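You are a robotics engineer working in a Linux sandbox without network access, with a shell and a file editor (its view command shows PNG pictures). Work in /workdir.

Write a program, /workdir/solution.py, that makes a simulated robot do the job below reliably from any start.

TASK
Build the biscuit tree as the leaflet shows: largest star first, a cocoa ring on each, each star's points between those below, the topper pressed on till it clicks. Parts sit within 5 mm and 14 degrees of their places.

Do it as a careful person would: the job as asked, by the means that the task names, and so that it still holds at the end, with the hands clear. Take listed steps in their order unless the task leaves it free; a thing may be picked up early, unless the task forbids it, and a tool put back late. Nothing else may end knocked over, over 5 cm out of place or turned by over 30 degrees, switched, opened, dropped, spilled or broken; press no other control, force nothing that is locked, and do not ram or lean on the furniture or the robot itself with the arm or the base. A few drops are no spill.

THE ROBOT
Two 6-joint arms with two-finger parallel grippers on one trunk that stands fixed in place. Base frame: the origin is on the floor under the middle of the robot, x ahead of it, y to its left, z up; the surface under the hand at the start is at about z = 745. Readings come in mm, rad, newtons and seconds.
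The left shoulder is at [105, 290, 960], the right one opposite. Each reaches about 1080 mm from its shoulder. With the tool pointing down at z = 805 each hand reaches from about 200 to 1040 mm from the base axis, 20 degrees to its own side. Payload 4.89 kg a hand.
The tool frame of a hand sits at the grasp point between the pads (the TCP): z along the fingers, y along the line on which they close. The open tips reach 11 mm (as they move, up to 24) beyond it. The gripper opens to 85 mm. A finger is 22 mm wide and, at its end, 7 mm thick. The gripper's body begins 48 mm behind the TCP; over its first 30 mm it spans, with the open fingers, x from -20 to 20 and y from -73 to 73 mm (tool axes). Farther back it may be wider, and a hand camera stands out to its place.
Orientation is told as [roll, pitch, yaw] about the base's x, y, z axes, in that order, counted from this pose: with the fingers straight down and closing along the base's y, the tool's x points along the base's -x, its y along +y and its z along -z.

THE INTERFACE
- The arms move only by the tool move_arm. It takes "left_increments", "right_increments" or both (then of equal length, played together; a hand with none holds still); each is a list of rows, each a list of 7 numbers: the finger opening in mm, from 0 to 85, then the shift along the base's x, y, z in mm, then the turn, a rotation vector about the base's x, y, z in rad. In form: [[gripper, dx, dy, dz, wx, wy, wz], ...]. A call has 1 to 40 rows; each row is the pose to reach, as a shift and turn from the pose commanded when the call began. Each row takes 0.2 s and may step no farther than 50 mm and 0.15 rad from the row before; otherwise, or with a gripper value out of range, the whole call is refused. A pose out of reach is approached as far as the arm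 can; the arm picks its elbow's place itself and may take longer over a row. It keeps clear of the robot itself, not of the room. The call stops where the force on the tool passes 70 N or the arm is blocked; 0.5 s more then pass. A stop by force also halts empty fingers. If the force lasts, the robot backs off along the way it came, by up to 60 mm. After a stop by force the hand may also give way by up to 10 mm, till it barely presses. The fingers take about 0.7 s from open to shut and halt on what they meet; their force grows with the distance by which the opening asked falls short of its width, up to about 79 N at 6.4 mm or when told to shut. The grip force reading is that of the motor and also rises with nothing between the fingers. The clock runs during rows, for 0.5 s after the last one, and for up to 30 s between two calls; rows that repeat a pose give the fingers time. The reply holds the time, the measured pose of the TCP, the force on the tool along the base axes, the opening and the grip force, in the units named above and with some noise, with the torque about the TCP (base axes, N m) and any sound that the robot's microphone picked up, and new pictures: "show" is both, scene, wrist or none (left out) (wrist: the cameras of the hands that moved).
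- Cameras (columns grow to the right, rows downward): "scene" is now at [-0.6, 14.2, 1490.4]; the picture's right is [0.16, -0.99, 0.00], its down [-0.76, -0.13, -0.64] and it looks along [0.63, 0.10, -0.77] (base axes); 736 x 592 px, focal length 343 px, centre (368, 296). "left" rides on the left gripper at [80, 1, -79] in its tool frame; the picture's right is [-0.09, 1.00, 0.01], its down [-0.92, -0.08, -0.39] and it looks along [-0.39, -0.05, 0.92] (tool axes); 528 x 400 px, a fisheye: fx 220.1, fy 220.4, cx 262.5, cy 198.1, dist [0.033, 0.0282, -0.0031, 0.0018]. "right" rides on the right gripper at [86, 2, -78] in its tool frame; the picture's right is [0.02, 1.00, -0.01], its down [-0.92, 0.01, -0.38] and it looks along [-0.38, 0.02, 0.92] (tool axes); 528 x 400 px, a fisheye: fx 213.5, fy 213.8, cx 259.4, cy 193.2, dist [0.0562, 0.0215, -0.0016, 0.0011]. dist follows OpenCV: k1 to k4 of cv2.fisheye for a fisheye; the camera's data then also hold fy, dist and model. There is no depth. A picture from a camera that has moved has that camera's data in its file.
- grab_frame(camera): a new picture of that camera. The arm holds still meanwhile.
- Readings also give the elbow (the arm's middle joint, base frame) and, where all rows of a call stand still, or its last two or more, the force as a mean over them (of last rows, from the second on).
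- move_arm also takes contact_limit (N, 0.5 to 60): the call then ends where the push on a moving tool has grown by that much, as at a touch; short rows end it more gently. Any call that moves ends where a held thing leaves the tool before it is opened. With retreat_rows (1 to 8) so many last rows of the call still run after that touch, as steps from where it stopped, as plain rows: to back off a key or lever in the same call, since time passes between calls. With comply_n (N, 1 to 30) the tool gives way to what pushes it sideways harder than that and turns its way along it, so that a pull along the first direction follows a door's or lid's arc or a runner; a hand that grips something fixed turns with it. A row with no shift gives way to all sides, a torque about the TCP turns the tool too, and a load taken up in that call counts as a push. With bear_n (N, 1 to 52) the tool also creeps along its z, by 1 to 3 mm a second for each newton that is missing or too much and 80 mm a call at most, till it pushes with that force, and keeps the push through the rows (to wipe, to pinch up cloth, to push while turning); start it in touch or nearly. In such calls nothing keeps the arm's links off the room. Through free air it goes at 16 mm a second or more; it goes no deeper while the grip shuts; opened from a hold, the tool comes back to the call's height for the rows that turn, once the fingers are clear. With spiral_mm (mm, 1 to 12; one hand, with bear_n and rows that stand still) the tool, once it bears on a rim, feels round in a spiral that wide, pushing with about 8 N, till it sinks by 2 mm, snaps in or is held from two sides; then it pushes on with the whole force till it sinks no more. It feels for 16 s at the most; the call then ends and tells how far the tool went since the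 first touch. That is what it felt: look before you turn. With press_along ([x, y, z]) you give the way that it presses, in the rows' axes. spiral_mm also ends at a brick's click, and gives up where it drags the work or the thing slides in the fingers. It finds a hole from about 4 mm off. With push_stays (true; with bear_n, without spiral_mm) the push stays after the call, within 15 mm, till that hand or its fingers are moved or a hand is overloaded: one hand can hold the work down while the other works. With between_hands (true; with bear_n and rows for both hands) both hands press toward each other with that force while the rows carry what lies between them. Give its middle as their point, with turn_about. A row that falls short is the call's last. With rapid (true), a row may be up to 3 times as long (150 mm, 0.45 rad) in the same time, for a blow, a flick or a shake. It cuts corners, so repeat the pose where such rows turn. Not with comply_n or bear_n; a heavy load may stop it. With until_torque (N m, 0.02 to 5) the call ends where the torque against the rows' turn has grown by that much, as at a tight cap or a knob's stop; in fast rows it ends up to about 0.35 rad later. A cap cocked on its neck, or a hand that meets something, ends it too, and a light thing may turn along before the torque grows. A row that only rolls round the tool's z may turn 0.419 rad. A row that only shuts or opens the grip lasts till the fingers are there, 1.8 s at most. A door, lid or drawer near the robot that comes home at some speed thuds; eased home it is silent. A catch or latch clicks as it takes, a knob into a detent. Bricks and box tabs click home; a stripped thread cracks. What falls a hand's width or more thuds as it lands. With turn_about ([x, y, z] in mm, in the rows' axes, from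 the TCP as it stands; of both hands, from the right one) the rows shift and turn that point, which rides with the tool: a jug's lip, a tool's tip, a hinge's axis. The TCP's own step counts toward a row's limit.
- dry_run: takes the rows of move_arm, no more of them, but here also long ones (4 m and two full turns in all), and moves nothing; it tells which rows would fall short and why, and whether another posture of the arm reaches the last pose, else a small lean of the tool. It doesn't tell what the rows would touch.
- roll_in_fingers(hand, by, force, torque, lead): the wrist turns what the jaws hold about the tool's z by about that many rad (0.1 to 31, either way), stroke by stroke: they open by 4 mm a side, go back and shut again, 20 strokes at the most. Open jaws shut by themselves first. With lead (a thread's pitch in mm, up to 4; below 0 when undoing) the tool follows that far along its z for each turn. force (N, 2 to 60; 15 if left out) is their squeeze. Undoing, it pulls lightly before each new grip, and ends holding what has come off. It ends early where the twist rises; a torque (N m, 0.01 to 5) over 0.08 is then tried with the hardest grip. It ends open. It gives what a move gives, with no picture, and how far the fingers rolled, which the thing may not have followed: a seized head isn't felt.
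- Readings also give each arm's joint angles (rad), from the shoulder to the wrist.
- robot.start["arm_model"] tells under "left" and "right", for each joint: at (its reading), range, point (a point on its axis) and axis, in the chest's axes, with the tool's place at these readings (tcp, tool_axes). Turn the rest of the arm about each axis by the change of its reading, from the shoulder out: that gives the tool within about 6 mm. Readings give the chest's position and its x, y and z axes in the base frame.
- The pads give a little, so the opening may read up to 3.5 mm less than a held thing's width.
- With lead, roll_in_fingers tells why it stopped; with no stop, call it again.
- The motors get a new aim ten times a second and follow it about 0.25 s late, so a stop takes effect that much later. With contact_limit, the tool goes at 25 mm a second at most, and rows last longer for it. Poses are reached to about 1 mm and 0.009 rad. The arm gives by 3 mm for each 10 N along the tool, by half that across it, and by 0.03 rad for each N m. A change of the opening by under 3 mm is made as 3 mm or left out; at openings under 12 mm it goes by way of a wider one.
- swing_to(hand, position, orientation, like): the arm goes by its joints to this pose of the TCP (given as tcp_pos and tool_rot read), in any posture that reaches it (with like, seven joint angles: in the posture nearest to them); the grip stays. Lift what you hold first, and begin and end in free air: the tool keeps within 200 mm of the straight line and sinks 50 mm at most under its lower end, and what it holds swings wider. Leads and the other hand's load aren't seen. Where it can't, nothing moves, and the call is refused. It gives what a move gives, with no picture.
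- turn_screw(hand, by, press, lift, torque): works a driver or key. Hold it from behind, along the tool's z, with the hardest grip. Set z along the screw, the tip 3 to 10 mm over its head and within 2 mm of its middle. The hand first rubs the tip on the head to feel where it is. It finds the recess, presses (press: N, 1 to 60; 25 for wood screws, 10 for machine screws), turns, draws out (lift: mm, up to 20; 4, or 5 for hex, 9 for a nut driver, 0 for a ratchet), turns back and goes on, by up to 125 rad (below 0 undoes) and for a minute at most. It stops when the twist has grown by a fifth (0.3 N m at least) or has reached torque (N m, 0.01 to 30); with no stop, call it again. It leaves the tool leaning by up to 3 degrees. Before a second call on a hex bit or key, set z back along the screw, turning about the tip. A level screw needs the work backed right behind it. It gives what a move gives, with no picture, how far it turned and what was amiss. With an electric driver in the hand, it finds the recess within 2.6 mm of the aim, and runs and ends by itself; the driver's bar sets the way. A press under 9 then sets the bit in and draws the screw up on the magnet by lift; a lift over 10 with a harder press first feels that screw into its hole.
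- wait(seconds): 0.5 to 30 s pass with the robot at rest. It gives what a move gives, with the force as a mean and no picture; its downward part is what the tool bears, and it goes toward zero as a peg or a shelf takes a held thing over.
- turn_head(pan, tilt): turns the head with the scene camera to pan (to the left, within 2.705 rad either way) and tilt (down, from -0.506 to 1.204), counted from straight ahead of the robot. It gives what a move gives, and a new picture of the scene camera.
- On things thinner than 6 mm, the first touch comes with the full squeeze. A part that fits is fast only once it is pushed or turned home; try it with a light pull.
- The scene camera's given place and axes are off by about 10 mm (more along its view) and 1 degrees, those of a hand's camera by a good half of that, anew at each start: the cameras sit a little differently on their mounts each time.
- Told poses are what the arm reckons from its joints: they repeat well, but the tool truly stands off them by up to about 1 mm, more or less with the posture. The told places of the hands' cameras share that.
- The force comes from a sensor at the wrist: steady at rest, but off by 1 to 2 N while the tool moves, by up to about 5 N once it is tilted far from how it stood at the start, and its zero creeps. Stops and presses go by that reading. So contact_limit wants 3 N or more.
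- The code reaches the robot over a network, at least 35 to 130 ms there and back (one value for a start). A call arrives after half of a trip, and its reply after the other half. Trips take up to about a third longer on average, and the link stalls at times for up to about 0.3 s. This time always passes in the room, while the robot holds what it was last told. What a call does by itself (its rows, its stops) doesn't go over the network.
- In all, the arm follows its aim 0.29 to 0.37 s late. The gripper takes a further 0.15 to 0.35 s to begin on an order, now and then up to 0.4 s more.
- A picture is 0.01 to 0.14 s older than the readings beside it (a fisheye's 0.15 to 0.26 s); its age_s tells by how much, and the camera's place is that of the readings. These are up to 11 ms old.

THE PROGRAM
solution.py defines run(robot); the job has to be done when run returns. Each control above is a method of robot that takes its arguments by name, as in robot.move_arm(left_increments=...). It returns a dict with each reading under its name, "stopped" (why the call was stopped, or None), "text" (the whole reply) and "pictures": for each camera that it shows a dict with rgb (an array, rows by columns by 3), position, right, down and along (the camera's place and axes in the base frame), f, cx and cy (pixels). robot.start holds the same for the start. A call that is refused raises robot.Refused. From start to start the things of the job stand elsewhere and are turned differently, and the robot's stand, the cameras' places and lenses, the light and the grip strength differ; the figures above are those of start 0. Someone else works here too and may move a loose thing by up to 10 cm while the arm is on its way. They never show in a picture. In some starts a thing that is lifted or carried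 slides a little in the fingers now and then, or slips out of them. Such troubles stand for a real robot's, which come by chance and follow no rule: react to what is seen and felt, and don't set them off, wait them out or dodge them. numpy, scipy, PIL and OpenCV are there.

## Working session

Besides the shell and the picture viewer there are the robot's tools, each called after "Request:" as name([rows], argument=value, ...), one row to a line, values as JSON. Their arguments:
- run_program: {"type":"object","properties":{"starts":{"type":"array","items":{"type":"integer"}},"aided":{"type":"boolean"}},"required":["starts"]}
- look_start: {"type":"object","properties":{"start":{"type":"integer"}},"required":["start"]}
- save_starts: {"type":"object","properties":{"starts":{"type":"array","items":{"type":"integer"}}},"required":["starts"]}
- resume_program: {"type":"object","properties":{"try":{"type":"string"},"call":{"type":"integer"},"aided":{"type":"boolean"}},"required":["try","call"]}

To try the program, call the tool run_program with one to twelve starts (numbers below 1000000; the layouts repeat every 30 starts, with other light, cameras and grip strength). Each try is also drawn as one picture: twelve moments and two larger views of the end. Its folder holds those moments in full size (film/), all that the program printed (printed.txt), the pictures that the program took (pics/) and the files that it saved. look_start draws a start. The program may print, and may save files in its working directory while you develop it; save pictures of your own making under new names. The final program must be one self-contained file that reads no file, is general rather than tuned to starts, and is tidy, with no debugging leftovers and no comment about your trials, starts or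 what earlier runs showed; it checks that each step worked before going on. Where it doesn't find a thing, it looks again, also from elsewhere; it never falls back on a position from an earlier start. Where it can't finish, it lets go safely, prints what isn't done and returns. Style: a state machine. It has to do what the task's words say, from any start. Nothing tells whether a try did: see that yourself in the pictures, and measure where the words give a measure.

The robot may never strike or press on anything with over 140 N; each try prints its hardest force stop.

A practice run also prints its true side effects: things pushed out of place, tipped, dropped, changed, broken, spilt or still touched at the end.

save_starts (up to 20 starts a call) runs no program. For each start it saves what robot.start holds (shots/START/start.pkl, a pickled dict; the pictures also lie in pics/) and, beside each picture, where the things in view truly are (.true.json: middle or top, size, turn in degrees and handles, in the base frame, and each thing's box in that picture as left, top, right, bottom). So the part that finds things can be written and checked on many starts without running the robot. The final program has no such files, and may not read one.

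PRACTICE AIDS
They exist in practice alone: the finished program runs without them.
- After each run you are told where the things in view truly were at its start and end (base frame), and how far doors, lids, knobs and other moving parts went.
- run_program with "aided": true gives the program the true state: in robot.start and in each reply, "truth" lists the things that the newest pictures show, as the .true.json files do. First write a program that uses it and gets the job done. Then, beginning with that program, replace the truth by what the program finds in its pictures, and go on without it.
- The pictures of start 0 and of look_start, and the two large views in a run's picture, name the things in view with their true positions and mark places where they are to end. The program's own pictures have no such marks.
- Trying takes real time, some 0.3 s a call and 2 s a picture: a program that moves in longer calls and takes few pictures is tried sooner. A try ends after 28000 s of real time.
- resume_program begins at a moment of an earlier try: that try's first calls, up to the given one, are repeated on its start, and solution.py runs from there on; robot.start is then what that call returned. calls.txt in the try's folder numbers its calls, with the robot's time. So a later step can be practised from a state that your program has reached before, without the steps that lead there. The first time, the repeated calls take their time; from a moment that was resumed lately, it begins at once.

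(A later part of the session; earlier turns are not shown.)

```bash
cd /workdir && sed -n 1,420p src/e_build.py
```

```text
# ---------------------------------------------------------------- the job

ROOM_ON_LEFT = 640.0
MOST_PRESS = 34.0
MOST_SETBACKS = 6


class State(Enum):
    FIND_STAND = auto()
    SURVEY = auto()
    CHOOSE = auto()
    LOCATE = auto()
    TAKE = auto()
    AIM = auto()
    THREAD = auto()
    CHECK = auto()
    FIND_TOPPER = auto()
    STAND_TOPPER = auto()
    TAKE_TOPPER = auto()
    SET_TOPPER = auto()
    PRESS_TOPPER = auto()
    RECOVER = auto()
    PUT_BACK = auto()
    INSPECT = auto()
    SEARCH = auto()
    FINISH = auto()
    END = auto()


class Builder:
    """The state machine. Each state is the method of the same name and returns the next state."""

    def __init__(self, robot):
        self.robot = robot
        self.hands = [Hand(robot, "left"), Hand(robot, "right")]
        self.hand = self.hands[0]
        self.scale = 1.0
        self.rack_z = ROUGH_TABLE_Z + RACK_HEIGHT
        self.table_middle, self.table_yaw = None, 0.0
        self.disc = None
        self.boards, self.posts = {}, []
        self.shapes, self.loose = [], []
        self.stacked = 0
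        self.topper, self.topper_home = None, False
        self.part = self.grip = self.held = self.taken_at = None
        self.setbacks, self.failed_headings = 0, []

    def run(self):
        state = State.FIND_STAND
        while state is not State.END:
            try:
                state = getattr(self, state.name.lower())()
            except (Trouble, self.robot.Refused) as trouble:
                print(f"{state.name}: {trouble}")
                self.setbacks += 1
                if state is State.FINISH:
                    state = State.END
                else:
                    state = State.RECOVER if self.setbacks <= MOST_SETBACKS else State.FINISH

    # ---- heights and places

    def level(self, height):
        """The z of a height above the table in the kit's proportions."""
        return self.rack_z + (height - RACK_HEIGHT) * self.scale

    def nearest_level(self, z, heights):
        nearest = min((self.level(height) for height in heights), key=lambda level: abs(level - z))
        return nearest if abs(nearest - z) < 5 else z

    @property
    def tip(self):
        return at_height(self.disc, self.level(DISC_HEIGHT + DOWEL_HEIGHT))

    @property
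    def travel_z(self):
        return self.level(DISC_HEIGHT + DOWEL_HEIGHT) + 45

    @property
    def seat(self):
        """Where the top of the next biscuit belongs."""
        return at_height(self.disc, self.level(DISC_HEIGHT + THICKNESS * (self.stacked + 1)))

    @property
    def wanted_yaw(self):
        return self.table_yaw + 30.0 * (self.stacked // 2)

    def facing(self, hand):
        return self.table_yaw + hand.inward(85)

    def hand_for(self, place):
        return self.hands[0 if (place - self.table_middle) @ direction(self.table_yaw + 90) > 0 else 1]

    # ---- moving about

    def past_wall(self, forearm):
        """How much too near the forearm is to the wall at the table's left end."""
        return max(0.0, (forearm - self.table_middle) @ direction(self.table_yaw + 90) - ROOM_ON_LEFT)

    def awkwardness(self, place, heading, lean):
        """Least where the hand faces the stand and the arm has room."""
        forearm, strain = self.hand.posture(at_height(place, self.travel_z) - 15 * direction(heading), heading, lean)
        failures = sum(abs(heading - failed) < 15 for failed in self.failed_headings)
        return abs(heading - self.facing(self.hand)) + strain + 3 * self.past_wall(forearm) + 40 * failures

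    def best_heading(self, place, lean, first, step):
        """The least awkward of the headings `first` + n * `step`."""
        return min(np.arange(first % step, 360, step), key=lambda heading: self.awkwardness(place, heading, lean))

    def crowding(self, points):
        """How deep the points reach into what stands around the chosen part."""
        things = [(post, 8.0) for post in self.posts] + [(self.seat, DISC_RADIUS), (self.tip, 30.0)]
        things += [(part.top, part.outer + 4 if isinstance(part, Star) else RING_RADIUS) for part in self.loose]
        return sum(max(0.0, min(radius + 10 - apart(point, top), top[2] + 4 - point[2]))
                   for top, radius in things if np.linalg.norm(at_height(top, self.part.top[2]) - self.part.top) > 6
                   for point in points)

    def travel(self, hand, place, heading, lean):
        """Up, across above the dowel's tip, and down."""
        z = max(self.travel_z, place[2])
        if apart(hand.place, place) > 25 or abs(heading - hand.heading) > 20:
            if hand.place[2] < z - 10:
                hand.go(at_height(hand.aimed_place, z))
            hand.go(at_height(place, z), heading, lean)
        if np.linalg.norm(place - hand.place) > 1.5 or (heading, lean) != (hand.heading, hand.lean):
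            hand.go(place, heading, lean)

    def rest(self, hand):
        hand.opening = WIDE_OPEN
        self.travel(hand, at_height(self.boards[hand], self.travel_z + 15), hand.inward(100), 25.0)

    def work_with(self, hand):
        if hand is not self.hand:
            self.rest(self.hand)
            self.hand = hand
        return hand

    # ---- looking

    def look_around(self, hand, middle, poses):
        """Pictures of a place from poses given as (turn inward, lean, height over the racks)."""
        views = []
        for turn, lean, height in poses:
            heading = hand.inward(turn)
            place = at_height(middle, self.rack_z + height) - (30 + lean) * direction(heading)
            place[1] -= self.past_wall(hand.posture(place, heading, lean)[0])
            hand.go(place, heading, lean)
            views.append(hand.look())
        return views

    def scan(self, hand):
        """Pictures of a hand's half of the table, from other places after each setback."""
        self.rest(self.work_with(hand))
        middle = 0.75 * self.boards[hand] + 0.25 * self.table_middle
        middle += 25 * min(self.setbacks, 3) * direction(137 * self.setbacks)
        return self.look_around(hand, middle, ((100, 30, 190), (160, 5, 190), (40, 5, 190)))

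    def see_stand(self, view):
        disc = follow_disc(view, self.disc, self.scale)
        if disc is None or apart(disc, self.disc) > 3:
            disc = find_disc(view, self.disc[2], self.scale)
        if disc is None:
            raise Trouble("the stand was not seen")
        self.disc = disc

    def see_topper(self, middle):
        hand = self.hand
        heading = self.table_yaw + hand.inward(105 + 12 * self.setbacks)
        self.travel(hand, middle + 70 * UP - 35 * direction(heading), heading, 40.0)
        views = [hand.look()]
        hand.go(middle + 70 * UP - 5 * direction(heading), lean=0.0)
        views.append(hand.look())
        near = [spot for spot in spot_toppers(views[0], middle[2]) if apart(spot.top, middle) < 35]
        return measure_topper(views, near[0].top, self.scale) if near else None

    # ---- the part in the hand

    def close_on(self, width, **pinch):
        hand = self.hand
        if not hand.pinch(width, **pinch):
            raise Trouble("the fingers found nothing")
        self.taken_at = (hand.aimed_place, hand.heading, hand.lean)

    def let_go(self):
        self.hand.set_opening(self.hand.opening + 13, rows=2)
        self.taken_at = None

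    def reach_down(self, place):
        if not self.hand.go(place, pace=5, contact_limit=4):
            raise Trouble("the fingers met something on the way down")

    def feel_down(self, place, width):
        """Touches what a part lies on, then rises so far that the fingers can close to `width`."""
        hand = self.hand
        hand.go(place - 14 * UP, pace=1.5, contact_limit=4)
        if hand.place[2] > place[2] + 3:
            raise Trouble("the fingers met something on the way down")
        growth = hand.axes @ (finger_corner(hand.opening) - finger_corner(width))
        hand.go(hand.place + (growth[2] + 1.0) * UP)

    def note_hold(self, part):
        self.held = (part, self.hand.place, self.hand.axes, self.hand.heading)

    def carried(self):
        """Where the held part is by now, if it has not slid."""
        part, place, axes, heading = self.held
        turn = Rotation.from_matrix(self.hand.axes @ axes.T)
        normal = (turn * Rotation.from_rotvec([*part.slope, 0.0], degrees=True)).apply(UP)
        return replace(part, top=self.hand.place + turn.apply(part.top - place),
                       yaw=part.yaw + self.hand.heading - heading,
                       slope=tuple(np.degrees(np.arcsin(np.cross(UP, normal)[:2]))))

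    def see_held(self, view):
        expected = self.carried()
        if isinstance(expected, Star):
            part = follow_star(view, expected)
        else:
            part = follow_ring(view, expected, self.scale, CIRCLE[abs(CIRCLE @ direction(self.hand.heading)) > 0.55])
        if part is None:
            raise Trouble("the biscuit is not in the fingers as it should be")
        self.note_hold(part)
        return part

    def see_socket(self, offset):
        """The foot of the held topper in the tool frame, where `offset` is expected."""
        hand = self.hand
        expected = hand.place + hand.axes @ offset
        foot = follow_socket(hand.look(), expected, self.scale)
        if foot is None or apart(foot, expected) > 2.5:
            raise Trouble("the topper is not in the fingers as it should be")
        return hand.axes.T @ (foot - hand.place)

    # ---- states: getting to know the table

    def find_stand(self):
        if self.setbacks:
            for hand in self.hands:
                ahead = hand.foot + [400 + 30 * self.setbacks, -130 * hand.outward, 0]
                self.travel(hand, at_height(ahead, self.travel_z + 70), hand.inward(110), 35.0)
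        views = [hand.look() for hand in self.hands] + [View(self.robot.grab_frame(camera="scene")["pictures"]["scene"])]
        for view in views:
            self.disc = self.table_middle = find_disc(view, self.level(DISC_HEIGHT), self.scale)
            if self.disc is not None:
                return State.SURVEY
        raise Trouble("the stand was not seen")

    def survey_board(self, hand):
        """Measures a hand's camera on the biscuits of its board. Gives them and their height."""
        views = [hand.look()]
        tops = [part.top for part in find_biscuits(views[0], self.rack_z) if self.hand_for(part.top) is hand]
        if len(tops) < 4:
            raise Trouble(f"the {hand.side} board was not seen")
        self.boards[hand] = np.mean(tops, axis=0)
        middle = self.boards[hand] + 20 * min(self.setbacks, 1) * direction(137 * self.setbacks)
        poses = ((125, 48, 110), (125, 5, 160), (45, 10, 150), (95, 45, 110), (100, 25, 190))
        views += self.look_around(hand, middle, poses)
        mount, z = hand.mount, self.rack_z
        for _ in range(2):
            groups = group_sightings([View(view.picture, mount) for view in views], partial(find_biscuits, z=z))
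            if len(groups) < 4:
                raise Trouble(f"the {hand.side} board was not seen")
            mount, z, miss = adjust_mount(groups, mount, z)
        if miss > 0.6:
            raise Trouble(f"the pictures of the {hand.side} board do not agree")
        hand.mount = mount
        return [group[0][1] for group in groups
                if self.hand_for(group[0][1].top) is hand and abs(triangulate(group)[2] - z) < 8], z

    def survey(self):
        for hand in self.hands:
            beside = self.disc + [-30, 330 * hand.outward, 0]
            self.travel(hand, at_height(beside, self.rack_z + 250), hand.inward(160), 5.0)
        (left, left_z), (right, right_z) = (self.survey_board(hand) for hand in self.hands)
        stars = sorted((part for part in left + right if isinstance(part, Star)), key=lambda star: -star.size)
        rows = [sorted((part for part in parts if isinstance(part, Ring)), key=lambda ring: ring.top[1])
                for parts in (left, right)]
        if len(stars) != TIERS or min(len(row) for row in rows) < 3:
            raise Trouble("not all biscuits were seen")
        for row in rows:
            yaw = np.median([bearing(b.top - a.top) for a, b in combinations(row, 2)]) - 90
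            for ring in row:
                ring.yaw = yaw
        self.table_yaw = np.mean([row[0].yaw for row in rows])
        self.shapes, self.loose = stars, left + right
        self.posts = [part.top for part in self.loose]
        self.rack_z = (left_z + right_z) / 2
        self.scale = np.mean([star.size for star in stars]) / MEAN_STAR_SIZE
        self.disc = at_height(self.disc, self.level(DISC_HEIGHT))
        self.setbacks, self.failed_headings = 0, []
        return State.CHOOSE

    # ---- states: one biscuit

    def choose(self):
        if self.stacked == 2 * TIERS:
            return State.FIND_TOPPER
        if self.stacked % 2:
            fitting = sorted((part for part in self.loose if isinstance(part, Ring)),
                             key=lambda ring: apart(ring.top, self.disc) + 20 * abs(ring.top[2] - self.rack_z))
        else:
            fitting = [part for part in self.loose if isinstance(part, Star) and self.tier(part) == self.stacked // 2]
        if not fitting:
            raise Trouble("the next biscuit was not found")
        self.part = fitting[0]
        self.loose.remove(self.part)
        return State.LOCATE

    def tier(self, star):
        return int(np.argmin([abs(shape.size - star.size) for shape in self.shapes]))

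    def grips(self):
        """The ways to take the chosen part; where it lies flat the fingers stay above its bottom."""
        if isinstance(self.part, Star):
            grips = star_grips(self.part, self.scale)
        else:
            grips = ring_grips(self.scale, self.tip[2] - self.seat[2])
        on_post = abs(self.part.top[2] - self.rack_z) < 4 and apart(self.part.top, self.disc) > DISC_RADIUS
        on_ring = self.stacked and apart(self.part.top, self.disc) < 6
        return grips if on_post or on_ring else [replace(grip, below=-1.0) for grip in grips]

    def grip_place(self, grip, heading):
        corner = self.part.top - grip.back * direction(heading) + grip.aside * direction(heading + 90)
        corner[2] -= THICKNESS * self.scale + grip.below
        return corner - attitude(heading, grip.lean) @ finger_corner(grip.width)

    def ways_to_grip(self):
        return [(grip, heading) for grip in self.grips()
                for heading in np.arange((self.part.yaw + grip.twist) % grip.step, 360, grip.step)]

    def grip_cost(self, way):
        grip, heading = way
        pose = (self.grip_place(grip, heading), heading, grip.lean)
        return self.awkwardness(*pose) + 10 * self.crowding(underside(*pose, grip.width + 11))

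    def locate(self):
        hand = self.work_with(self.hand_for(self.part.top))
        grip, heading = min(self.ways_to_grip(), key=self.grip_cost)
        rise = 40 + max(0.0, self.rack_z - self.part.top[2])
        hand.opening = WIDE_OPEN
        self.travel(hand, self.grip_place(grip, heading) + rise * UP - 15 * direction(heading), heading, grip.lean)
        view = hand.look()
        if isinstance(self.part, Ring):
            part = follow_ring(view, self.part, self.scale)
        else:
            part = follow_star(view, self.part)
            part = part and measure_star(view, replace(self.part, top=lay(view, part, self.part.top[2]).top, yaw=part.yaw))
        if part is None or (isinstance(part, Star) and self.tier(part) != self.stacked // 2):
            raise Trouble("the biscuit is not where it was")
        self.part = part
        return State.TAKE

    def take(self):
        hand = self.hand
        self.grip, heading = min(self.ways_to_grip(), key=lambda way: self.grip_cost(way) + abs(way[1] - hand.heading))
        grip, place = self.grip, self.grip_place(self.grip, heading)
        above = place + (22 + max(0.0, self.rack_z - self.part.top[2])) * UP
        hand.opening = min(grip.width + 11, WIDE_OPEN)
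        hand.go(above, heading, grip.lean, pace=10)
        if grip.below > 0:
            self.reach_down(place)
        else:
            self.feel_down(place, grip.width)
        self.close_on(grip.width, margin=grip.margin, squeeze=grip.squeeze, bite=BISCUIT_BITE)
        self.note_hold(self.part)
        hand.go(hand.aimed_place + 14 * UP, pace=4)
        self.see_held(hand.look())
        return State.AIM

    def aim(self):
        hand, part = self.hand, self.carried()
        if isinstance(part, Star):
            first, step, radius = hand.heading + self.wanted_yaw - part.yaw, 60.0, part.outer
        else:
            first, step, radius = self.facing(hand), 10.0, RING_RADIUS
        heading = self.best_heading(self.disc, hand.lean, first, step)
        aside = (2.2 * radius + 25) * direction(heading - 90 * hand.outward)
        self.travel(hand, self.tip + 50 * UP - 80 * direction(heading) + aside, heading, hand.lean)
        view = hand.look()
        part = self.see_held(view)
        self.see_stand(view)
        for _ in range(5):
            miss = self.tip + (THICKNESS + 7) * UP - part.top
            twist = wrap(self.wanted_yaw - part.yaw, 60) if isinstance(part, Star) else 0.0
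            if np.linalg.norm(miss[:2]) < 0.8 and abs(twist) < 2:
                return State.THREAD
            hand.go(hand.place + miss, hand.heading + twist, pace=25)
            part = self.see_held(hand.look())
        raise Trouble("the biscuit does not stay over the dowel")

    def thread(self):
        hand, grip = self.hand, self.grip
        rests_on_fingers_level = isinstance(self.part, Ring) or not self.stacked
        below = min(grip.below, 0.0) if rests_on_fingers_level else grip.below
        corner_z = self.seat[2] - THICKNESS * self.scale - below + 1.0
        place = at_height(hand.aimed_place, corner_z - (hand.axes @ finger_corner(grip.width))[2])
        hand.go(place, pace=6, contact_limit=4)
        if hand.place[2] > place[2] + 5:
            raise Trouble("the biscuit did not go down the dowel")
        self.let_go()
        hand.go(hand.place + 16 * UP, pace=8)
        hand.opening = WIDE_OPEN
        hand.go(self.checking_place(hand.heading), pace=15)
        return State.CHECK

    def checking_place(self, heading):
        return self.seat + 58 * UP - 50 * direction(heading)

    def check(self):
        view = self.hand.look()
        if self.stacked % 2:
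            if not is_cocoa(view, self.seat, self.scale):
                return State.SEARCH
        else:
            shape = replace(self.shapes[self.stacked // 2], top=self.seat)
            found = (follow_star(view, replace(shape, yaw=self.wanted_yaw + turn)) for turn in (0, 15, -15, 30))
            self.part = next((star for star in found if star and apart(star.top, self.seat) < 5), None)
            if self.part is None or is_cocoa(view, self.seat, self.scale):
                return State.SEARCH
```

```bash
cd /workdir && sed -n 420,620p src/e_build.py
```

```text
                return State.SEARCH
            if abs(wrap(self.part.yaw - self.wanted_yaw, 60)) > 6 and self.setbacks < MOST_SETBACKS:
                self.setbacks += 1
                self.part = replace(shape, yaw=self.part.yaw)
                return State.LOCATE
        self.stacked += 1
        self.setbacks, self.failed_headings = 0, []
        return State.CHOOSE

    # ---- states: the topper

    def find_topper(self):
        for hand in reversed(self.hands):
            views = self.scan(hand)
            for z, reach in ((self.level(BOARD_HEIGHT + 15), 700), (self.tip[2] + 8, 15)):
                for group in group_sightings(views, partial(spot_toppers, z=z)):
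                    middle = triangulate(group)
                    if abs(middle[2] - z) > 25 or apart(middle, self.disc) > reach:
                        continue
                    self.topper = self.see_topper(at_height(middle, z))
                    if self.topper and z > self.tip[2]:
                        return State.PRESS_TOPPER
                    if self.topper:
                        return State.TAKE_TOPPER if self.topper.axis[2] > 0.9 else State.STAND_TOPPER
        raise Trouble("the topper was not found")

    def free_spot(self, behind):
        """A place on the hand's board with no post near it or under the low hand behind it."""
        posts = [post for post in self.posts if self.hand_for(post) is self.hand]
        hull = cv2.convexHull(np.float32(posts)[:, :2].copy())

        def room(spot):
            points = [spot + reach * behind for reach in (0, 60, 110, 150)]
            return min(min(cv2.pointPolygonTest(hull, tuple(point[:2]), True) + 45,
                           *(apart(point, post) for post in posts)) for point in points)

        steps = range(-150, 151, 10)
        return max((self.boards[self.hand] + [x, y, 0] for x in steps for y in steps), key=room)

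    def stand_topper(self):
        """Takes the lying topper by its side points, tips it upright and sets it on the board."""
        hand, topper = self.hand, self.topper
        points = topper.foot + (PLATE_MIDDLE + 0.31 * PLATE_RADIUS) * self.scale * topper.axis
        width = 1.95 * PLATE_RADIUS * self.scale
        inward = self.table_yaw + hand.inward(90)
        tip_heading = bearing(topper.axis)
        if abs(wrap(tip_heading - hand.inward(125))) < 90:
            heading, lean, last_heading, last_lean = tip_heading % 360, -32.0, inward, 63.0
        else:
            heading, lean, last_heading, last_lean = (tip_heading + 180) % 360, 45.0, (inward + 180) % 360, -50.0
        place = points - attitude(heading, lean) @ (finger_corner(width) * [np.sign(lean), 1, 1])
        hand.opening = width + 12
        self.travel(hand, place + 45 * UP, heading, lean)
        self.feel_down(place, width)
        self.close_on(width, **TOPPER_PINCH)
        offset = hand.axes.T @ (topper.foot - hand.place)
        hand.go(hand.place + 70 * UP, pace=20)
        spot = at_height(self.free_spot(-direction(inward)), self.level(BOARD_HEIGHT))
        place = spot - attitude(last_heading, last_lean) @ offset
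        if apart(hand.place, self.boards[hand]) > 180:
            self.travel(hand, place + 75 * UP, last_heading, 0.0)
        hand.go(place + 75 * UP, last_heading, 0.0)
        hand.go(place + 45 * UP, last_heading, last_lean)
        hand.go(place - 5 * UP, pace=1.5, contact_limit=4)
        self.let_go()
        hand.go(hand.place + 60 * UP, pace=12)
        hand.opening = WIDE_OPEN
        self.topper = self.see_topper(spot + 15 * UP)
        if self.topper is None or self.topper.axis[2] < 0.9:
            raise Trouble("the topper does not stand")
        return State.TAKE_TOPPER

    def take_topper(self):
        hand, topper = self.hand, self.topper
        foot = at_height(topper.foot + 21 * topper.axis, self.nearest_level(topper.foot[2], (0, BOARD_HEIGHT)))
        heading = self.best_heading(foot, 0.0, topper.yaw, 180.0)
        width = 2 * SOCKET_RADIUS * self.scale
        reach = (finger_corner(width)[2] + 5) * UP
        hand.opening = width + 18
        self.travel(hand, foot + reach + 50 * UP, heading, 0.0)
        if all(apart(spot.top, foot) > 10 for spot in spot_toppers(hand.look(), foot[2] + 20)):
            raise Trouble("the topper is not where it was")
        self.reach_down(foot + reach)
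        self.close_on(width, **TOPPER_PINCH)
        self.held = self.see_socket(hand.axes.T @ (foot - hand.place) * [1, 0, 1])
        hand.go(hand.aimed_place + 20 * UP, pace=8)
        return State.SET_TOPPER

    def set_topper(self):
        """Lowers the socket over the dowel's tip, trying a little to each side if it meets the rim."""
        hand = self.hand
        heading = self.table_yaw + hand.inward(90)
        reach = -attitude(heading, 0.0) @ self.held
        self.travel(hand, self.tip + reach + 25 * UP - 80 * direction(heading), heading, 0.0)
        self.see_stand(hand.look())
        hand.clicked = False
        for ahead, aside in ((0, 0), (2, 0), (-2, 0), (0, 2), (0, -2), (4, 0), (-4, 0)):
            tip = self.tip + ahead * direction(heading) + aside * direction(heading + 90)
            hand.go(tip + reach + 6 * UP, pace=25)
            self.see_socket(self.held)
            hand.go(tip + reach - SOCKET_DEPTH * UP, pace=1.5, contact_limit=7)
            if hand.place[2] < (tip + reach)[2] - 8:
                self.let_go()
                self.topper = Topper(tip - SOCKET_DEPTH * UP, Rotation.from_euler("z", heading, degrees=True))
                return State.PRESS_TOPPER
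            hand.go(tip + reach + 6 * UP, pace=5)
        raise Trouble("the topper did not go onto the dowel")

    def press_topper(self):
        """Presses on the socket's shoulders with a finger on each side of the plate."""
        hand = self.hand
        gap = PLATE_THICKNESS + 3.5
        shoulders = self.tip[2] + (SOCKET_HEIGHT - SOCKET_DEPTH) * self.scale
        place = at_height(self.topper.foot, shoulders + finger_corner(gap)[2])
        self.travel(hand, place + 8 * UP, self.best_heading(place, 0.0, self.topper.yaw, 180.0), 0.0)
        if not hand.clicked:
            hand.set_opening(gap, rows=2)
            if hand.go(place - 5 * UP, pace=1.5, contact_limit=4) and not hand.clicked:
                raise Trouble("the topper is not on the dowel")
            hand.press(MOST_PRESS)
            hand.go(hand.place + 4 * UP)
            hand.set_opening(45.0, rows=2)
        hand.go(hand.place + 50 * UP, pace=12)
        self.topper_home = hand.clicked
        return State.FINISH

    # ---- states: when something went wrong

    def recover(self):
        if not self.shapes:
            return State.FIND_STAND
        hand = self.hand
        hand.read(self.robot.wait(seconds=1.0))
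        if self.taken_at and hand.holds:
            return State.AIM if self.stacked < 2 * TIERS and self.setbacks % 2 else State.PUT_BACK
        if not self.taken_at:
            self.failed_headings.append(hand.heading)
        self.let_go()
        hand.go(at_height(hand.place, max(hand.place[2], self.travel_z + 15)), pace=25)
        return State.INSPECT if self.stacked < 2 * TIERS else State.FIND_TOPPER

    def put_back(self):
        hand = self.hand
        place, heading, lean = self.taken_at
        hand.go(at_height(hand.place, self.travel_z + 15))
        self.travel(hand, place + 45 * UP, heading, lean)
        hand.go(place, pace=3, contact_limit=4)
        self.let_go()
        return State.RECOVER

    def inspect(self):
        """Goes to look whether the lost biscuit has slid down the dowel."""
        hand = self.hand
        heading = self.facing(hand)
        hand.opening = WIDE_OPEN
        self.travel(hand, self.tip + 50 * UP - 80 * direction(heading), heading, FLANK_LEAN)
        self.see_stand(hand.look())
        self.travel(hand, self.checking_place(heading), heading, FLANK_LEAN)
        return State.CHECK

    def search(self):
        """Takes stock of the loose biscuits, be they on a post, on a board or on the table."""
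        self.loose = []
        heights = (RACK_HEIGHT, DISC_HEIGHT + THICKNESS, BOARD_HEIGHT + THICKNESS, THICKNESS)
        for hand in sorted(self.hands, key=lambda other: other is not self.hand):
            views = self.scan(hand)
            for level in map(self.level, heights):
                for group in group_sightings(views, partial(find_biscuits, z=level, scale=self.scale)):
                    z = triangulate(group)[2]
                    part = lay(*group[0], self.nearest_level(z, heights))
                    known = any(apart(part.top, other.top) < 15 for other in self.loose)
                    if abs(z - level) < 10 and apart(part.top, self.disc) > 15 and not known:
                        self.loose.append(replace(part, yaw=self.table_yaw) if isinstance(part, Ring) else part)
        return State.CHOOSE

    def finish(self):
        if self.topper_home:
            print("The tree is built and the topper has clicked.")
        else:
            print(f"Not done: {2 * TIERS - self.stacked} biscuits are not on the tree, and the topper has not clicked.")
        if self.taken_at and self.hand.holds:
            self.put_back()
        if self.hand in self.boards:
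            self.hand.go(at_height(self.hand.place, max(self.hand.place[2], self.travel_z + 15)), pace=25)
            self.rest(self.hand)
        return State.END


def run(robot):
    Builder(robot).run()
```

```bash
cd /workdir && cat src/b_vision.py src/bb_views.py
```

```text
# ---------------------------------------------------------------- seeing

class View:
    """One picture with its camera; `mount` corrects the told place and axes."""

    def __init__(self, picture, mount=np.zeros(6)):
        self.picture = picture
        self.rgb = picture["rgb"]
        axes = np.column_stack([picture[name] for name in ("right", "down", "along")])
        self.origin = np.asarray(picture["position"]) + axes @ mount[:3]
        self.axes = axes @ Rotation.from_rotvec(mount[3:]).as_matrix()
        self.focal = np.array([picture["f"], picture.get("fy", picture["f"])])
        self.middle = np.array([picture["cx"], picture["cy"]]) - 0.5
        self.dist = picture["dist"] if picture.get("model") == "fisheye" else None

    def stretch(self, angle):
        return 1 + sum(k * angle ** (2 * i + 2) for i, k in enumerate(self.dist))

    def project(self, points):
        local = (np.asarray(points) - self.origin) @ self.axes
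        if self.dist is None:
            return local[..., :2] / np.maximum(local[..., 2:], 1.0) * self.focal + self.middle
        off_axis = np.linalg.norm(local[..., :2], axis=-1, keepdims=True) + 1e-9
        angle = np.arctan2(off_axis, local[..., 2:])
        return local[..., :2] / off_axis * angle * self.stretch(angle) * self.focal + self.middle

    def rays(self, pixels):
        flat = (np.asarray(pixels, float) - self.middle) / self.focal
        radius = np.linalg.norm(flat, axis=-1, keepdims=True) + 1e-9
        angle = np.arctan(radius)
        if self.dist is not None:
            for _ in range(15):
                angle = radius / self.stretch(angle)
        return np.concatenate([flat / radius * np.sin(angle), np.cos(angle)], axis=-1) @ self.axes.T

    def on_level(self, pixels, z):
        rays = self.rays(pixels)
        return self.origin + rays * (z - self.origin[2]) / np.minimum(rays[..., 2:], -1e-3)

    def mm_per_pixel(self, point):
        return np.linalg.norm(point - self.origin) / self.focal[0]

    def mix(self, red, green, blue):
        return self.rgb.astype(np.float32) @ np.float32([red, green, blue])

    def tint(self, red, green, blue):
        """A mix of the colours that does not depend on the brightness."""
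        blurred = cv2.GaussianBlur(self.rgb.astype(np.float32), (0, 0), 0.7)
        return blurred @ np.float32([red, green, blue]) / (blurred.sum(axis=2) + 30)

    def colours(self, points):
        pixels = self.project(points)
        return np.stack([sample(self.rgb[..., c].astype(np.float32), pixels) for c in range(3)], axis=-1)

    def patches(self, mask, z):
        """Middle, area and outline of each patch of the mask, laid on the level z."""
        contours, family = cv2.findContours(mask.astype(np.uint8), cv2.RETR_CCOMP, cv2.CHAIN_APPROX_NONE)
        for index, contour in enumerate(contours):
            if family[0, index, 3] >= 0 or len(contour) < 16 or self.rays(contour[:, 0])[:, 2].max() > -0.4:
                continue
            outline = self.on_level(contour[:, 0], z)
            moments = cv2.moments(outline[:, :2].astype(np.float32))
            if moments["m00"] > 50:
                middle = np.array([moments["m10"] / moments["m00"], moments["m01"] / moments["m00"], z])
                yield middle, moments["m00"], outline


def sample(field, pixels):
    return map_coordinates(field, [pixels[..., 1], pixels[..., 0]], order=1, mode="nearest")


def find_edges(view, field, points, outward, reach):
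    """Where the field falls most steeply along each normal: pixel, normal and steepness."""
    pixels = view.project(points)
    normals = view.project(points + 0.1 * outward) - pixels
    normals /= np.linalg.norm(normals, axis=1, keepdims=True) + 1e-12
    reach = max(reach / view.mm_per_pixel(points.mean(axis=0)), 1.5)
    steps = np.arange(-reach, reach + 0.01, 0.1)
    line = pixels[:, None] + normals[:, None] * steps[None, :, None]
    fall = sum(sample(field, line - normals[:, None] * d) - sample(field, line + normals[:, None] * d)
               for d in (0.4, 0.7, 1.0)) / 3
    best = np.argmax(fall * (1 - 0.2 * (steps / max(reach, 4.0)) ** 2), axis=1)
    rows = np.arange(len(points))
    inside = (best > 0) & (best < len(steps) - 1)
    return line[rows, best], normals, fall[rows, best] * inside


def fit_outline(view, field, outline, start, slack, reaches, least_fall):
    """Fits outline(values) -> (points, outward) to the edges of the field.

    `slack` tells how far each value may be off. Gives the values and the share of the
    outline that lies on an edge.
    """
    start, slack = np.asarray(start, float), np.asarray(slack, float)
    values = start
    for reach in reaches:
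        found, normals, fall = find_edges(view, field, *outline(values), reach)
        strong = fall > max(least_fall, 0.25 * np.percentile(fall, 80))

        def misses(trial):
            return ((view.project(outline(trial)[0]) - found) * normals).sum(axis=1)

        values = least_squares(lambda trial: np.r_[misses(trial)[strong], 0.3 * (trial - start) / slack], values,
                               loss="cauchy", f_scale=0.3 * reach, max_nfev=15).x
    return values, float(np.mean(strong & (np.abs(misses(values)) < 0.9)))


@dataclass(eq=False)
class Star:
    """A star by its icing: middle, heading of a point, radii of points and notches."""
    top: np.ndarray
    yaw: float
    outer: float
    inner: float
    slope: tuple = (0.0, 0.0)

    @property
    def size(self):
        return math.sqrt(abs(self.outer * self.inner))

    def outline(self):
        angles = np.radians(self.yaw + 30 * np.arange(13))
        radii = np.where(np.arange(13) % 2, self.inner, self.outer)
        corners = np.column_stack([radii * np.cos(angles), radii * np.sin(angles), np.zeros(13)])
        sides = np.diff(corners, axis=0)
        from_notch = np.linspace(0.12, 0.68, 7)
        shares = np.where(np.arange(12)[:, None] % 2, from_notch, 1 - from_notch)
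        points = (corners[:12, None] + sides[:, None] * shares[..., None]).reshape(-1, 3)
        outward = np.repeat(np.cross(sides, UP) / np.linalg.norm(sides[0]), len(from_notch), axis=0)
        tipped = Rotation.from_rotvec([*self.slope, 0.0], degrees=True).as_matrix()
        return self.top + points @ tipped.T, outward @ tipped.T


@dataclass(eq=False)
class Ring:
    top: np.ndarray
    yaw: float = 0.0
    slope: tuple = (0.0, 0.0)


@dataclass(eq=False)
class Spot:
    """A yellow patch that may be the topper."""
    top: np.ndarray


def lay(view, part, z):
    """The part that looks the same in this view but has its top at the height z."""
    share = (z - view.origin[2]) / (part.top[2] - view.origin[2])
    sizes = {"outer": share * part.outer, "inner": share * part.inner} if isinstance(part, Star) else {}
    return replace(part, top=view.origin + share * (part.top - view.origin), **sizes)


def icing(view):
    return view.mix(-1, 1, 0)


def find_stars(view, z):
    """The level stars in a picture, taking their tops to be at the height z."""
    greenness = view.tint(-1, 1, 0)
    stars = []
    for middle, area, rim in (patch for level in (0.035, 0.07, 0.01) for patch in view.patches(greenness > level, z)):
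        if not 150 < area < 4500 or any(apart(middle, known.top) < 25 for known in stars):
            continue
        spokes = (rim - middle) @ [1, 1j, 0]
        radii = np.abs(spokes)
        sixfold = np.mean((radii - radii.mean()) * np.exp(6j * np.angle(spokes)))
        if abs(sixfold) < 0.4 * radii.std():
            continue
        grown = area + len(rim) * view.mm_per_pixel(middle) ** 2 / 2
        outer = 1.1 * np.percentile(radii, 97) + 1
        star = measure_star(view, Star(middle, np.degrees(np.angle(sixfold)) / 6, outer, grown / (3 * outer)))
        stars += [star] if star else []
    return stars


def measure_star(view, rough):
    """Place, turn and shape of a level star whose height is known, or None."""
    def star(values):
        return Star(at_height(values, rough.top[2]), *values[2:])

    start = [*rough.top[:2], rough.yaw, rough.outer, rough.inner]
    values, share = fit_outline(view, icing(view), lambda v: star(v).outline(), start, 10.0, (3, 2, 1.2), 8)
    return star(values) if share > 0.7 else None


def follow_star(view, star):
    """The pose of a star of known shape near where it is expected, or None."""
    def moved(values):
        return replace(star, top=values[:3], yaw=values[3], slope=tuple(values[4:]))

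    best, best_share = None, 0.6
    for reaches in ((4, 3, 2, 1.2), (10, 8, 6, 5, 4, 3, 2, 1.2)):
        values, share = fit_outline(view, icing(view), lambda v: moved(v).outline(),
                                    [*star.top, star.yaw, *star.slope], [5, 5, 3, 10, 3, 3], reaches, 8)
        if share > best_share:
            best, best_share = moved(values), share
        if best_share > 0.75:
            break
    return best


CIRCLE = np.array([direction(a) for a in range(0, 360, 6)])


def drum_outline(view, top, radius, height, guess, spokes=CIRCLE):
    """The silhouette of an upright cylinder that stands near `guess`."""
    facing = spokes @ (view.origin - guess) > radius
    return top + radius * spokes - np.outer(facing, UP) * height, spokes


def find_circles(view, field, z, radius, bore, least):
    """Places on the level z, best first, where the field drops all round at the radius."""
    pitch = radius / 9
    reach = 1.6 * (view.origin[2] - z)
    x, y = np.meshgrid(*(np.arange(-reach, reach, pitch) + middle for middle in view.origin[:2]))
    grid = np.stack([x, y, np.full_like(x, z)], axis=-1)
    plan = sample(field, view.project(grid))
    offsets = np.add.outer(1j * np.arange(-14, 15), np.arange(-14, 15)) / 9
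    inside = (abs(offsets) > bore) & (abs(offsets) < 0.95)
    outside = (abs(offsets) > 1.1) & (abs(offsets) < 1.45)
    drops = []
    for turn in np.exp(2j * np.pi * np.arange(6) / 6):
        sector = abs(np.angle(offsets * turn)) < np.pi / 6
        kernel = (inside & sector) / np.sum(inside & sector) - (outside & sector) / np.sum(outside & sector)
        drops.append(cv2.filter2D(plan, -1, kernel))
    drops = np.sort(drops, axis=0)
    score = np.where(drops[1] > least, drops[:4].mean(axis=0), 0)
    peaks = (score == cv2.dilate(score, np.ones((21, 21), np.uint8))) & (score > least)
    return grid[peaks][np.argsort(-score[peaks])]


def follow_ring(view, ring, scale, spokes=CIRCLE):
    """The ring near where it is expected, or None; `spokes` point to the free parts of its rim."""
    def outline(values):
        return drum_outline(view, at_height(values, ring.top[2]), values[2], THICKNESS * scale, ring.top, spokes)

    radius = RING_RADIUS * scale
    darker, redder = view.mix(-0.4, -0.6, 0), view.mix(0.7, -1, 0)
    for field in (darker, redder):
        values, share = fit_outline(view, field, outline, [*ring.top[:2], radius], [5, 5, 1], (5, 3, 1.5), 5)
        top = at_height(values, ring.top[2])
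        fits = share > 0.55 and abs(values[2] / radius - 1) < 0.09
        if fits and is_cocoa(view, top, scale) and is_dark(view, top, scale):
            return replace(ring, top=top)
    return None


def is_cocoa(view, top, scale):
    """Whether the face round a biscuit's hole is brown."""
    red, green, _ = np.median(view.colours(top + 0.72 * RING_RADIUS * scale * CIRCLE), axis=0)
    return red > 1.08 * green


def is_dark(view, top, scale):
    """Whether a ring's face at this place is darker than what lies around it."""
    face, around = (view.colours(top + share * RING_RADIUS * scale * CIRCLE)[:, 1] for share in (0.72, 1.7))
    return np.percentile(face, 65) < 0.8 * np.percentile(around, 85)


def find_rings(view, z, scale):
    darkness = -np.log(view.mix(0.2, 0.8, 0) + 10)
    places = find_circles(view, darkness, z, RING_RADIUS * scale, 0.55, 0.1)
    return [ring for ring in (follow_ring(view, Ring(place), scale) for place in places[:25]) if ring]


def follow_disc(view, top, scale):
    """The middle of the stand's disc near `top`, or None."""
    def outline(values):
        return drum_outline(view, at_height(values, top[2]), values[2], DISC_HEIGHT * scale, top)

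    radius = DISC_RADIUS * scale
    rough, _ = fit_outline(view, view.tint(-1, 0, 1), outline, [*top[:2], radius], [20, 20, 0.1], (8, 4), 0.01)
    values, share = fit_outline(view, view.mix(-0.6, 0, 1), outline, [*rough[:2], radius], 5.0, (4, 2.5, 2), 6)
    return at_height(values, top[2]) if share > 0.4 and abs(values[2] / radius - 1) < 0.1 else None


def find_disc(view, z, scale):
    """The middle of the stand's pale disc anywhere in the picture, or None."""
    places = find_circles(view, view.tint(-0.5, -0.5, 1), z, DISC_RADIUS * scale, 0.72, 0.012)
    found = (follow_disc(view, place, scale) for place in places[:3])
    return next((top for top in found if top is not None), None)


@dataclass
class Topper:
    """The middle of its socket's mouth, and its axes: x across the plate, z toward the tip."""
    foot: np.ndarray
    turn: Rotation

    @property
    def axis(self):
        return self.turn.apply(UP)

    @property
    def yaw(self):
        return bearing(self.turn.apply([1, 0, 0]))

    def pieces(self, scale):
        """Corners of the convex pieces: the socket and the five points."""
        rim = SOCKET_RADIUS * CIRCLE[::2]
        pieces = [np.concatenate([rim, rim + SOCKET_HEIGHT * UP])]
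        radii = PLATE_RADIUS * np.array([0.59, 1, 1, 0.59, 0.1])
        face = np.array([0, PLATE_THICKNESS / 2, 0])
        for point in range(5):
            angles = np.radians(72 * point + np.array([-36, -4.5, 4.5, 36, 180]))
            corners = np.column_stack([radii * np.sin(angles), 0 * radii, PLATE_MIDDLE + radii * np.cos(angles)])
            pieces.append(np.concatenate([corners + face, corners - face]))
        return [self.foot + self.turn.apply(scale * piece) for piece in pieces]


def yellowness(view):
    return view.tint(0.6, 0.4, -1)


class Silhouette:
    """The yellow patch that a picture shows at a place."""
    SPAN = 110

    def __init__(self, view, place):
        self.view = view
        self.corner = np.round(view.project(place)) - self.SPAN // 2
        field = cv2.getRectSubPix(yellowness(view), (self.SPAN, self.SPAN), tuple(self.corner + (self.SPAN - 1) / 2))
        radii = np.hypot(*(np.indices(field.shape) - self.SPAN // 2)) * view.mm_per_pixel(place)
        yellow, ground = np.percentile(field[radii < 12], 85), np.median(field[(radii > 20) & (radii < 35)])
        cover = np.clip((field - ground) / max(yellow - ground, 0.04) * 1.6 - 0.3, 0, 1)
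        _, labels = cv2.connectedComponents((cover > 0.5).astype(np.uint8))
        own = labels == 1 + np.argmax(np.bincount(labels[radii < 12], minlength=2)[1:])
        self.cover = cover * cv2.dilate(own.astype(np.uint8), np.ones((5, 5), np.uint8))

    def misses(self, pieces):
        drawn = np.zeros((4 * self.SPAN, 4 * self.SPAN), np.uint8)
        for piece in pieces:
            pixels = 16 * (4 * (self.view.project(piece) - self.corner) + 1.5)
            cv2.fillConvexPoly(drawn, cv2.convexHull(np.round(pixels).astype(np.int32)), 255, cv2.LINE_8, 4)
        drawn = cv2.resize(drawn, (self.SPAN, self.SPAN), interpolation=cv2.INTER_AREA) / 255
        return (cv2.GaussianBlur(drawn, (0, 0), 1.0) - self.cover).ravel()


def spot_toppers(view, z):
    """Yellow patches of about the topper's size, the yellowest first."""
    field = yellowness(view)
    spots = []
    for level in np.arange(0.4, 0.15, -0.03):
        mask = cv2.morphologyEx((field > level).astype(np.uint8), cv2.MORPH_OPEN, np.ones((3, 3), np.uint8))
        for middle, area, _ in view.patches(mask, z):
            if 300 < area < 1500 and all(apart(middle, spot.top) > 30 for spot in spots):
                spots.append(Spot(middle))
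    return spots


def measure_topper(views, middle, scale):
    """The topper near `middle`, standing or lying, from its silhouettes; or None."""
    silhouettes = [Silhouette(view, middle) for view in views]

    def posed(values, turn):
        turn = Rotation.from_rotvec(3 * values[3:], degrees=True) * turn
        return Topper(middle + values[:3] - turn.apply(21 * scale * UP), turn)

    def misses(values, turn):
        pieces = posed(values, turn).pieces(scale)
        return np.concatenate([silhouette.misses(pieces) for silhouette in silhouettes])

    def refine(values, turn, free, rounds):
        for _ in range(rounds):
            miss = misses(values, turn)
            slopes = np.column_stack([(misses(values + 0.5 * unit, turn) - misses(values - 0.5 * unit, turn))
                                      for unit in np.eye(6)[:free]])
            values = values - np.eye(6)[:, :free] @ np.linalg.solve(slopes.T @ slopes + np.eye(free), slopes.T @ miss)
        return np.abs(misses(values, turn)).sum(), values, turn

    turns = [(0, heading) for heading in range(0, 180, 20)] + [(100, heading) for heading in range(0, 360, 20)]
    trials = [refine(np.zeros(6), Rotation.from_euler("xz", turn, degrees=True), 3, 3) for turn in turns]
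    trials.sort(key=lambda trial: trial[0])
    miss, values, turn = min((refine(*trial[1:], 6, 15) for trial in trials[:4]), key=lambda trial: trial[0])
    return posed(values, turn) if miss < 0.2 * sum(silhouette.cover.sum() for silhouette in silhouettes) else None


def follow_socket(view, foot, scale):
    """The foot of an upright topper near where it is expected, by the near rim of its socket; or None."""
    spokes = CIRCLE[CIRCLE @ direction(bearing(view.origin - foot)) > 0.2]

    def outline(values):
        return at_height(values, foot[2]) + SOCKET_RADIUS * scale * spokes, spokes

    values, share = fit_outline(view, yellowness(view), outline, foot[:2], 5.0, (4, 2.5, 1.5), 0.01)
    return at_height(values, foot[2]) if share > 0.6 else None


# ---------------------------------------------------------------- seeing from several places

def find_biscuits(view, z, scale=1.0):
    return find_stars(view, z) + find_rings(view, z, scale)


def group_sightings(views, find):
    """Lists of (view, part) that show the same part, the steepest sighting first."""
    groups = []
    for view in views:
        for part in find(view):
            if apart(part.top, view.origin) > 1.3 * (view.origin[2] - part.top[2]):
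                continue
            same = [group for group in groups
                    if type(group[0][1]) is type(part) and apart(group[0][1].top, part.top) < 28]
            if same:
                same[0].append((view, part))
            else:
                groups.append([(view, part)])
    return [sorted(group, key=lambda seen: apart(seen[0].origin, seen[1].top))
            for group in groups if len({view for view, _ in group}) > 1]


def triangulate(group):
    """The point nearest to the lines of sight of a group of sightings."""
    rays = [(part.top - view.origin) / np.linalg.norm(part.top - view.origin) for view, part in group]
    across = [np.eye(3) - np.outer(ray, ray) for ray in rays]
    return np.linalg.solve(sum(across), sum(plane @ view.origin for plane, (view, _) in zip(across, group)))


def adjust_mount(groups, mount, z):
    """The camera's mount and the biscuits' height that make all sightings agree, and the miss in pixels."""
    pixels = [[view.project(part.top) for view, part in group] for group in groups]
    views = {view for group in groups for view, _ in group}

    def misses(values):
        mounted = {view: View(view.picture, values[:6]) for view in views}
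        return np.concatenate([mounted[view].project(at_height(place, values[6])) - pixel
                               for group, seen, place in zip(groups, pixels, values[7:].reshape(-1, 2))
                               for (view, _), pixel in zip(group, seen)])

    slack = np.array([8.0, 8.0, 8.0, 0.012, 0.012, 0.012])
    values = np.concatenate([mount, [z], *(group[0][1].top[:2] for group in groups)])
    for loss in ("soft_l1", "cauchy"):
        values = least_squares(lambda trial: np.r_[misses(trial), 0.3 * trial[:6] / slack], values,
                               loss=loss, f_scale=0.5, x_scale="jac", max_nfev=30).x
    return values[:6], values[6], float(np.median(np.abs(misses(values))))
```

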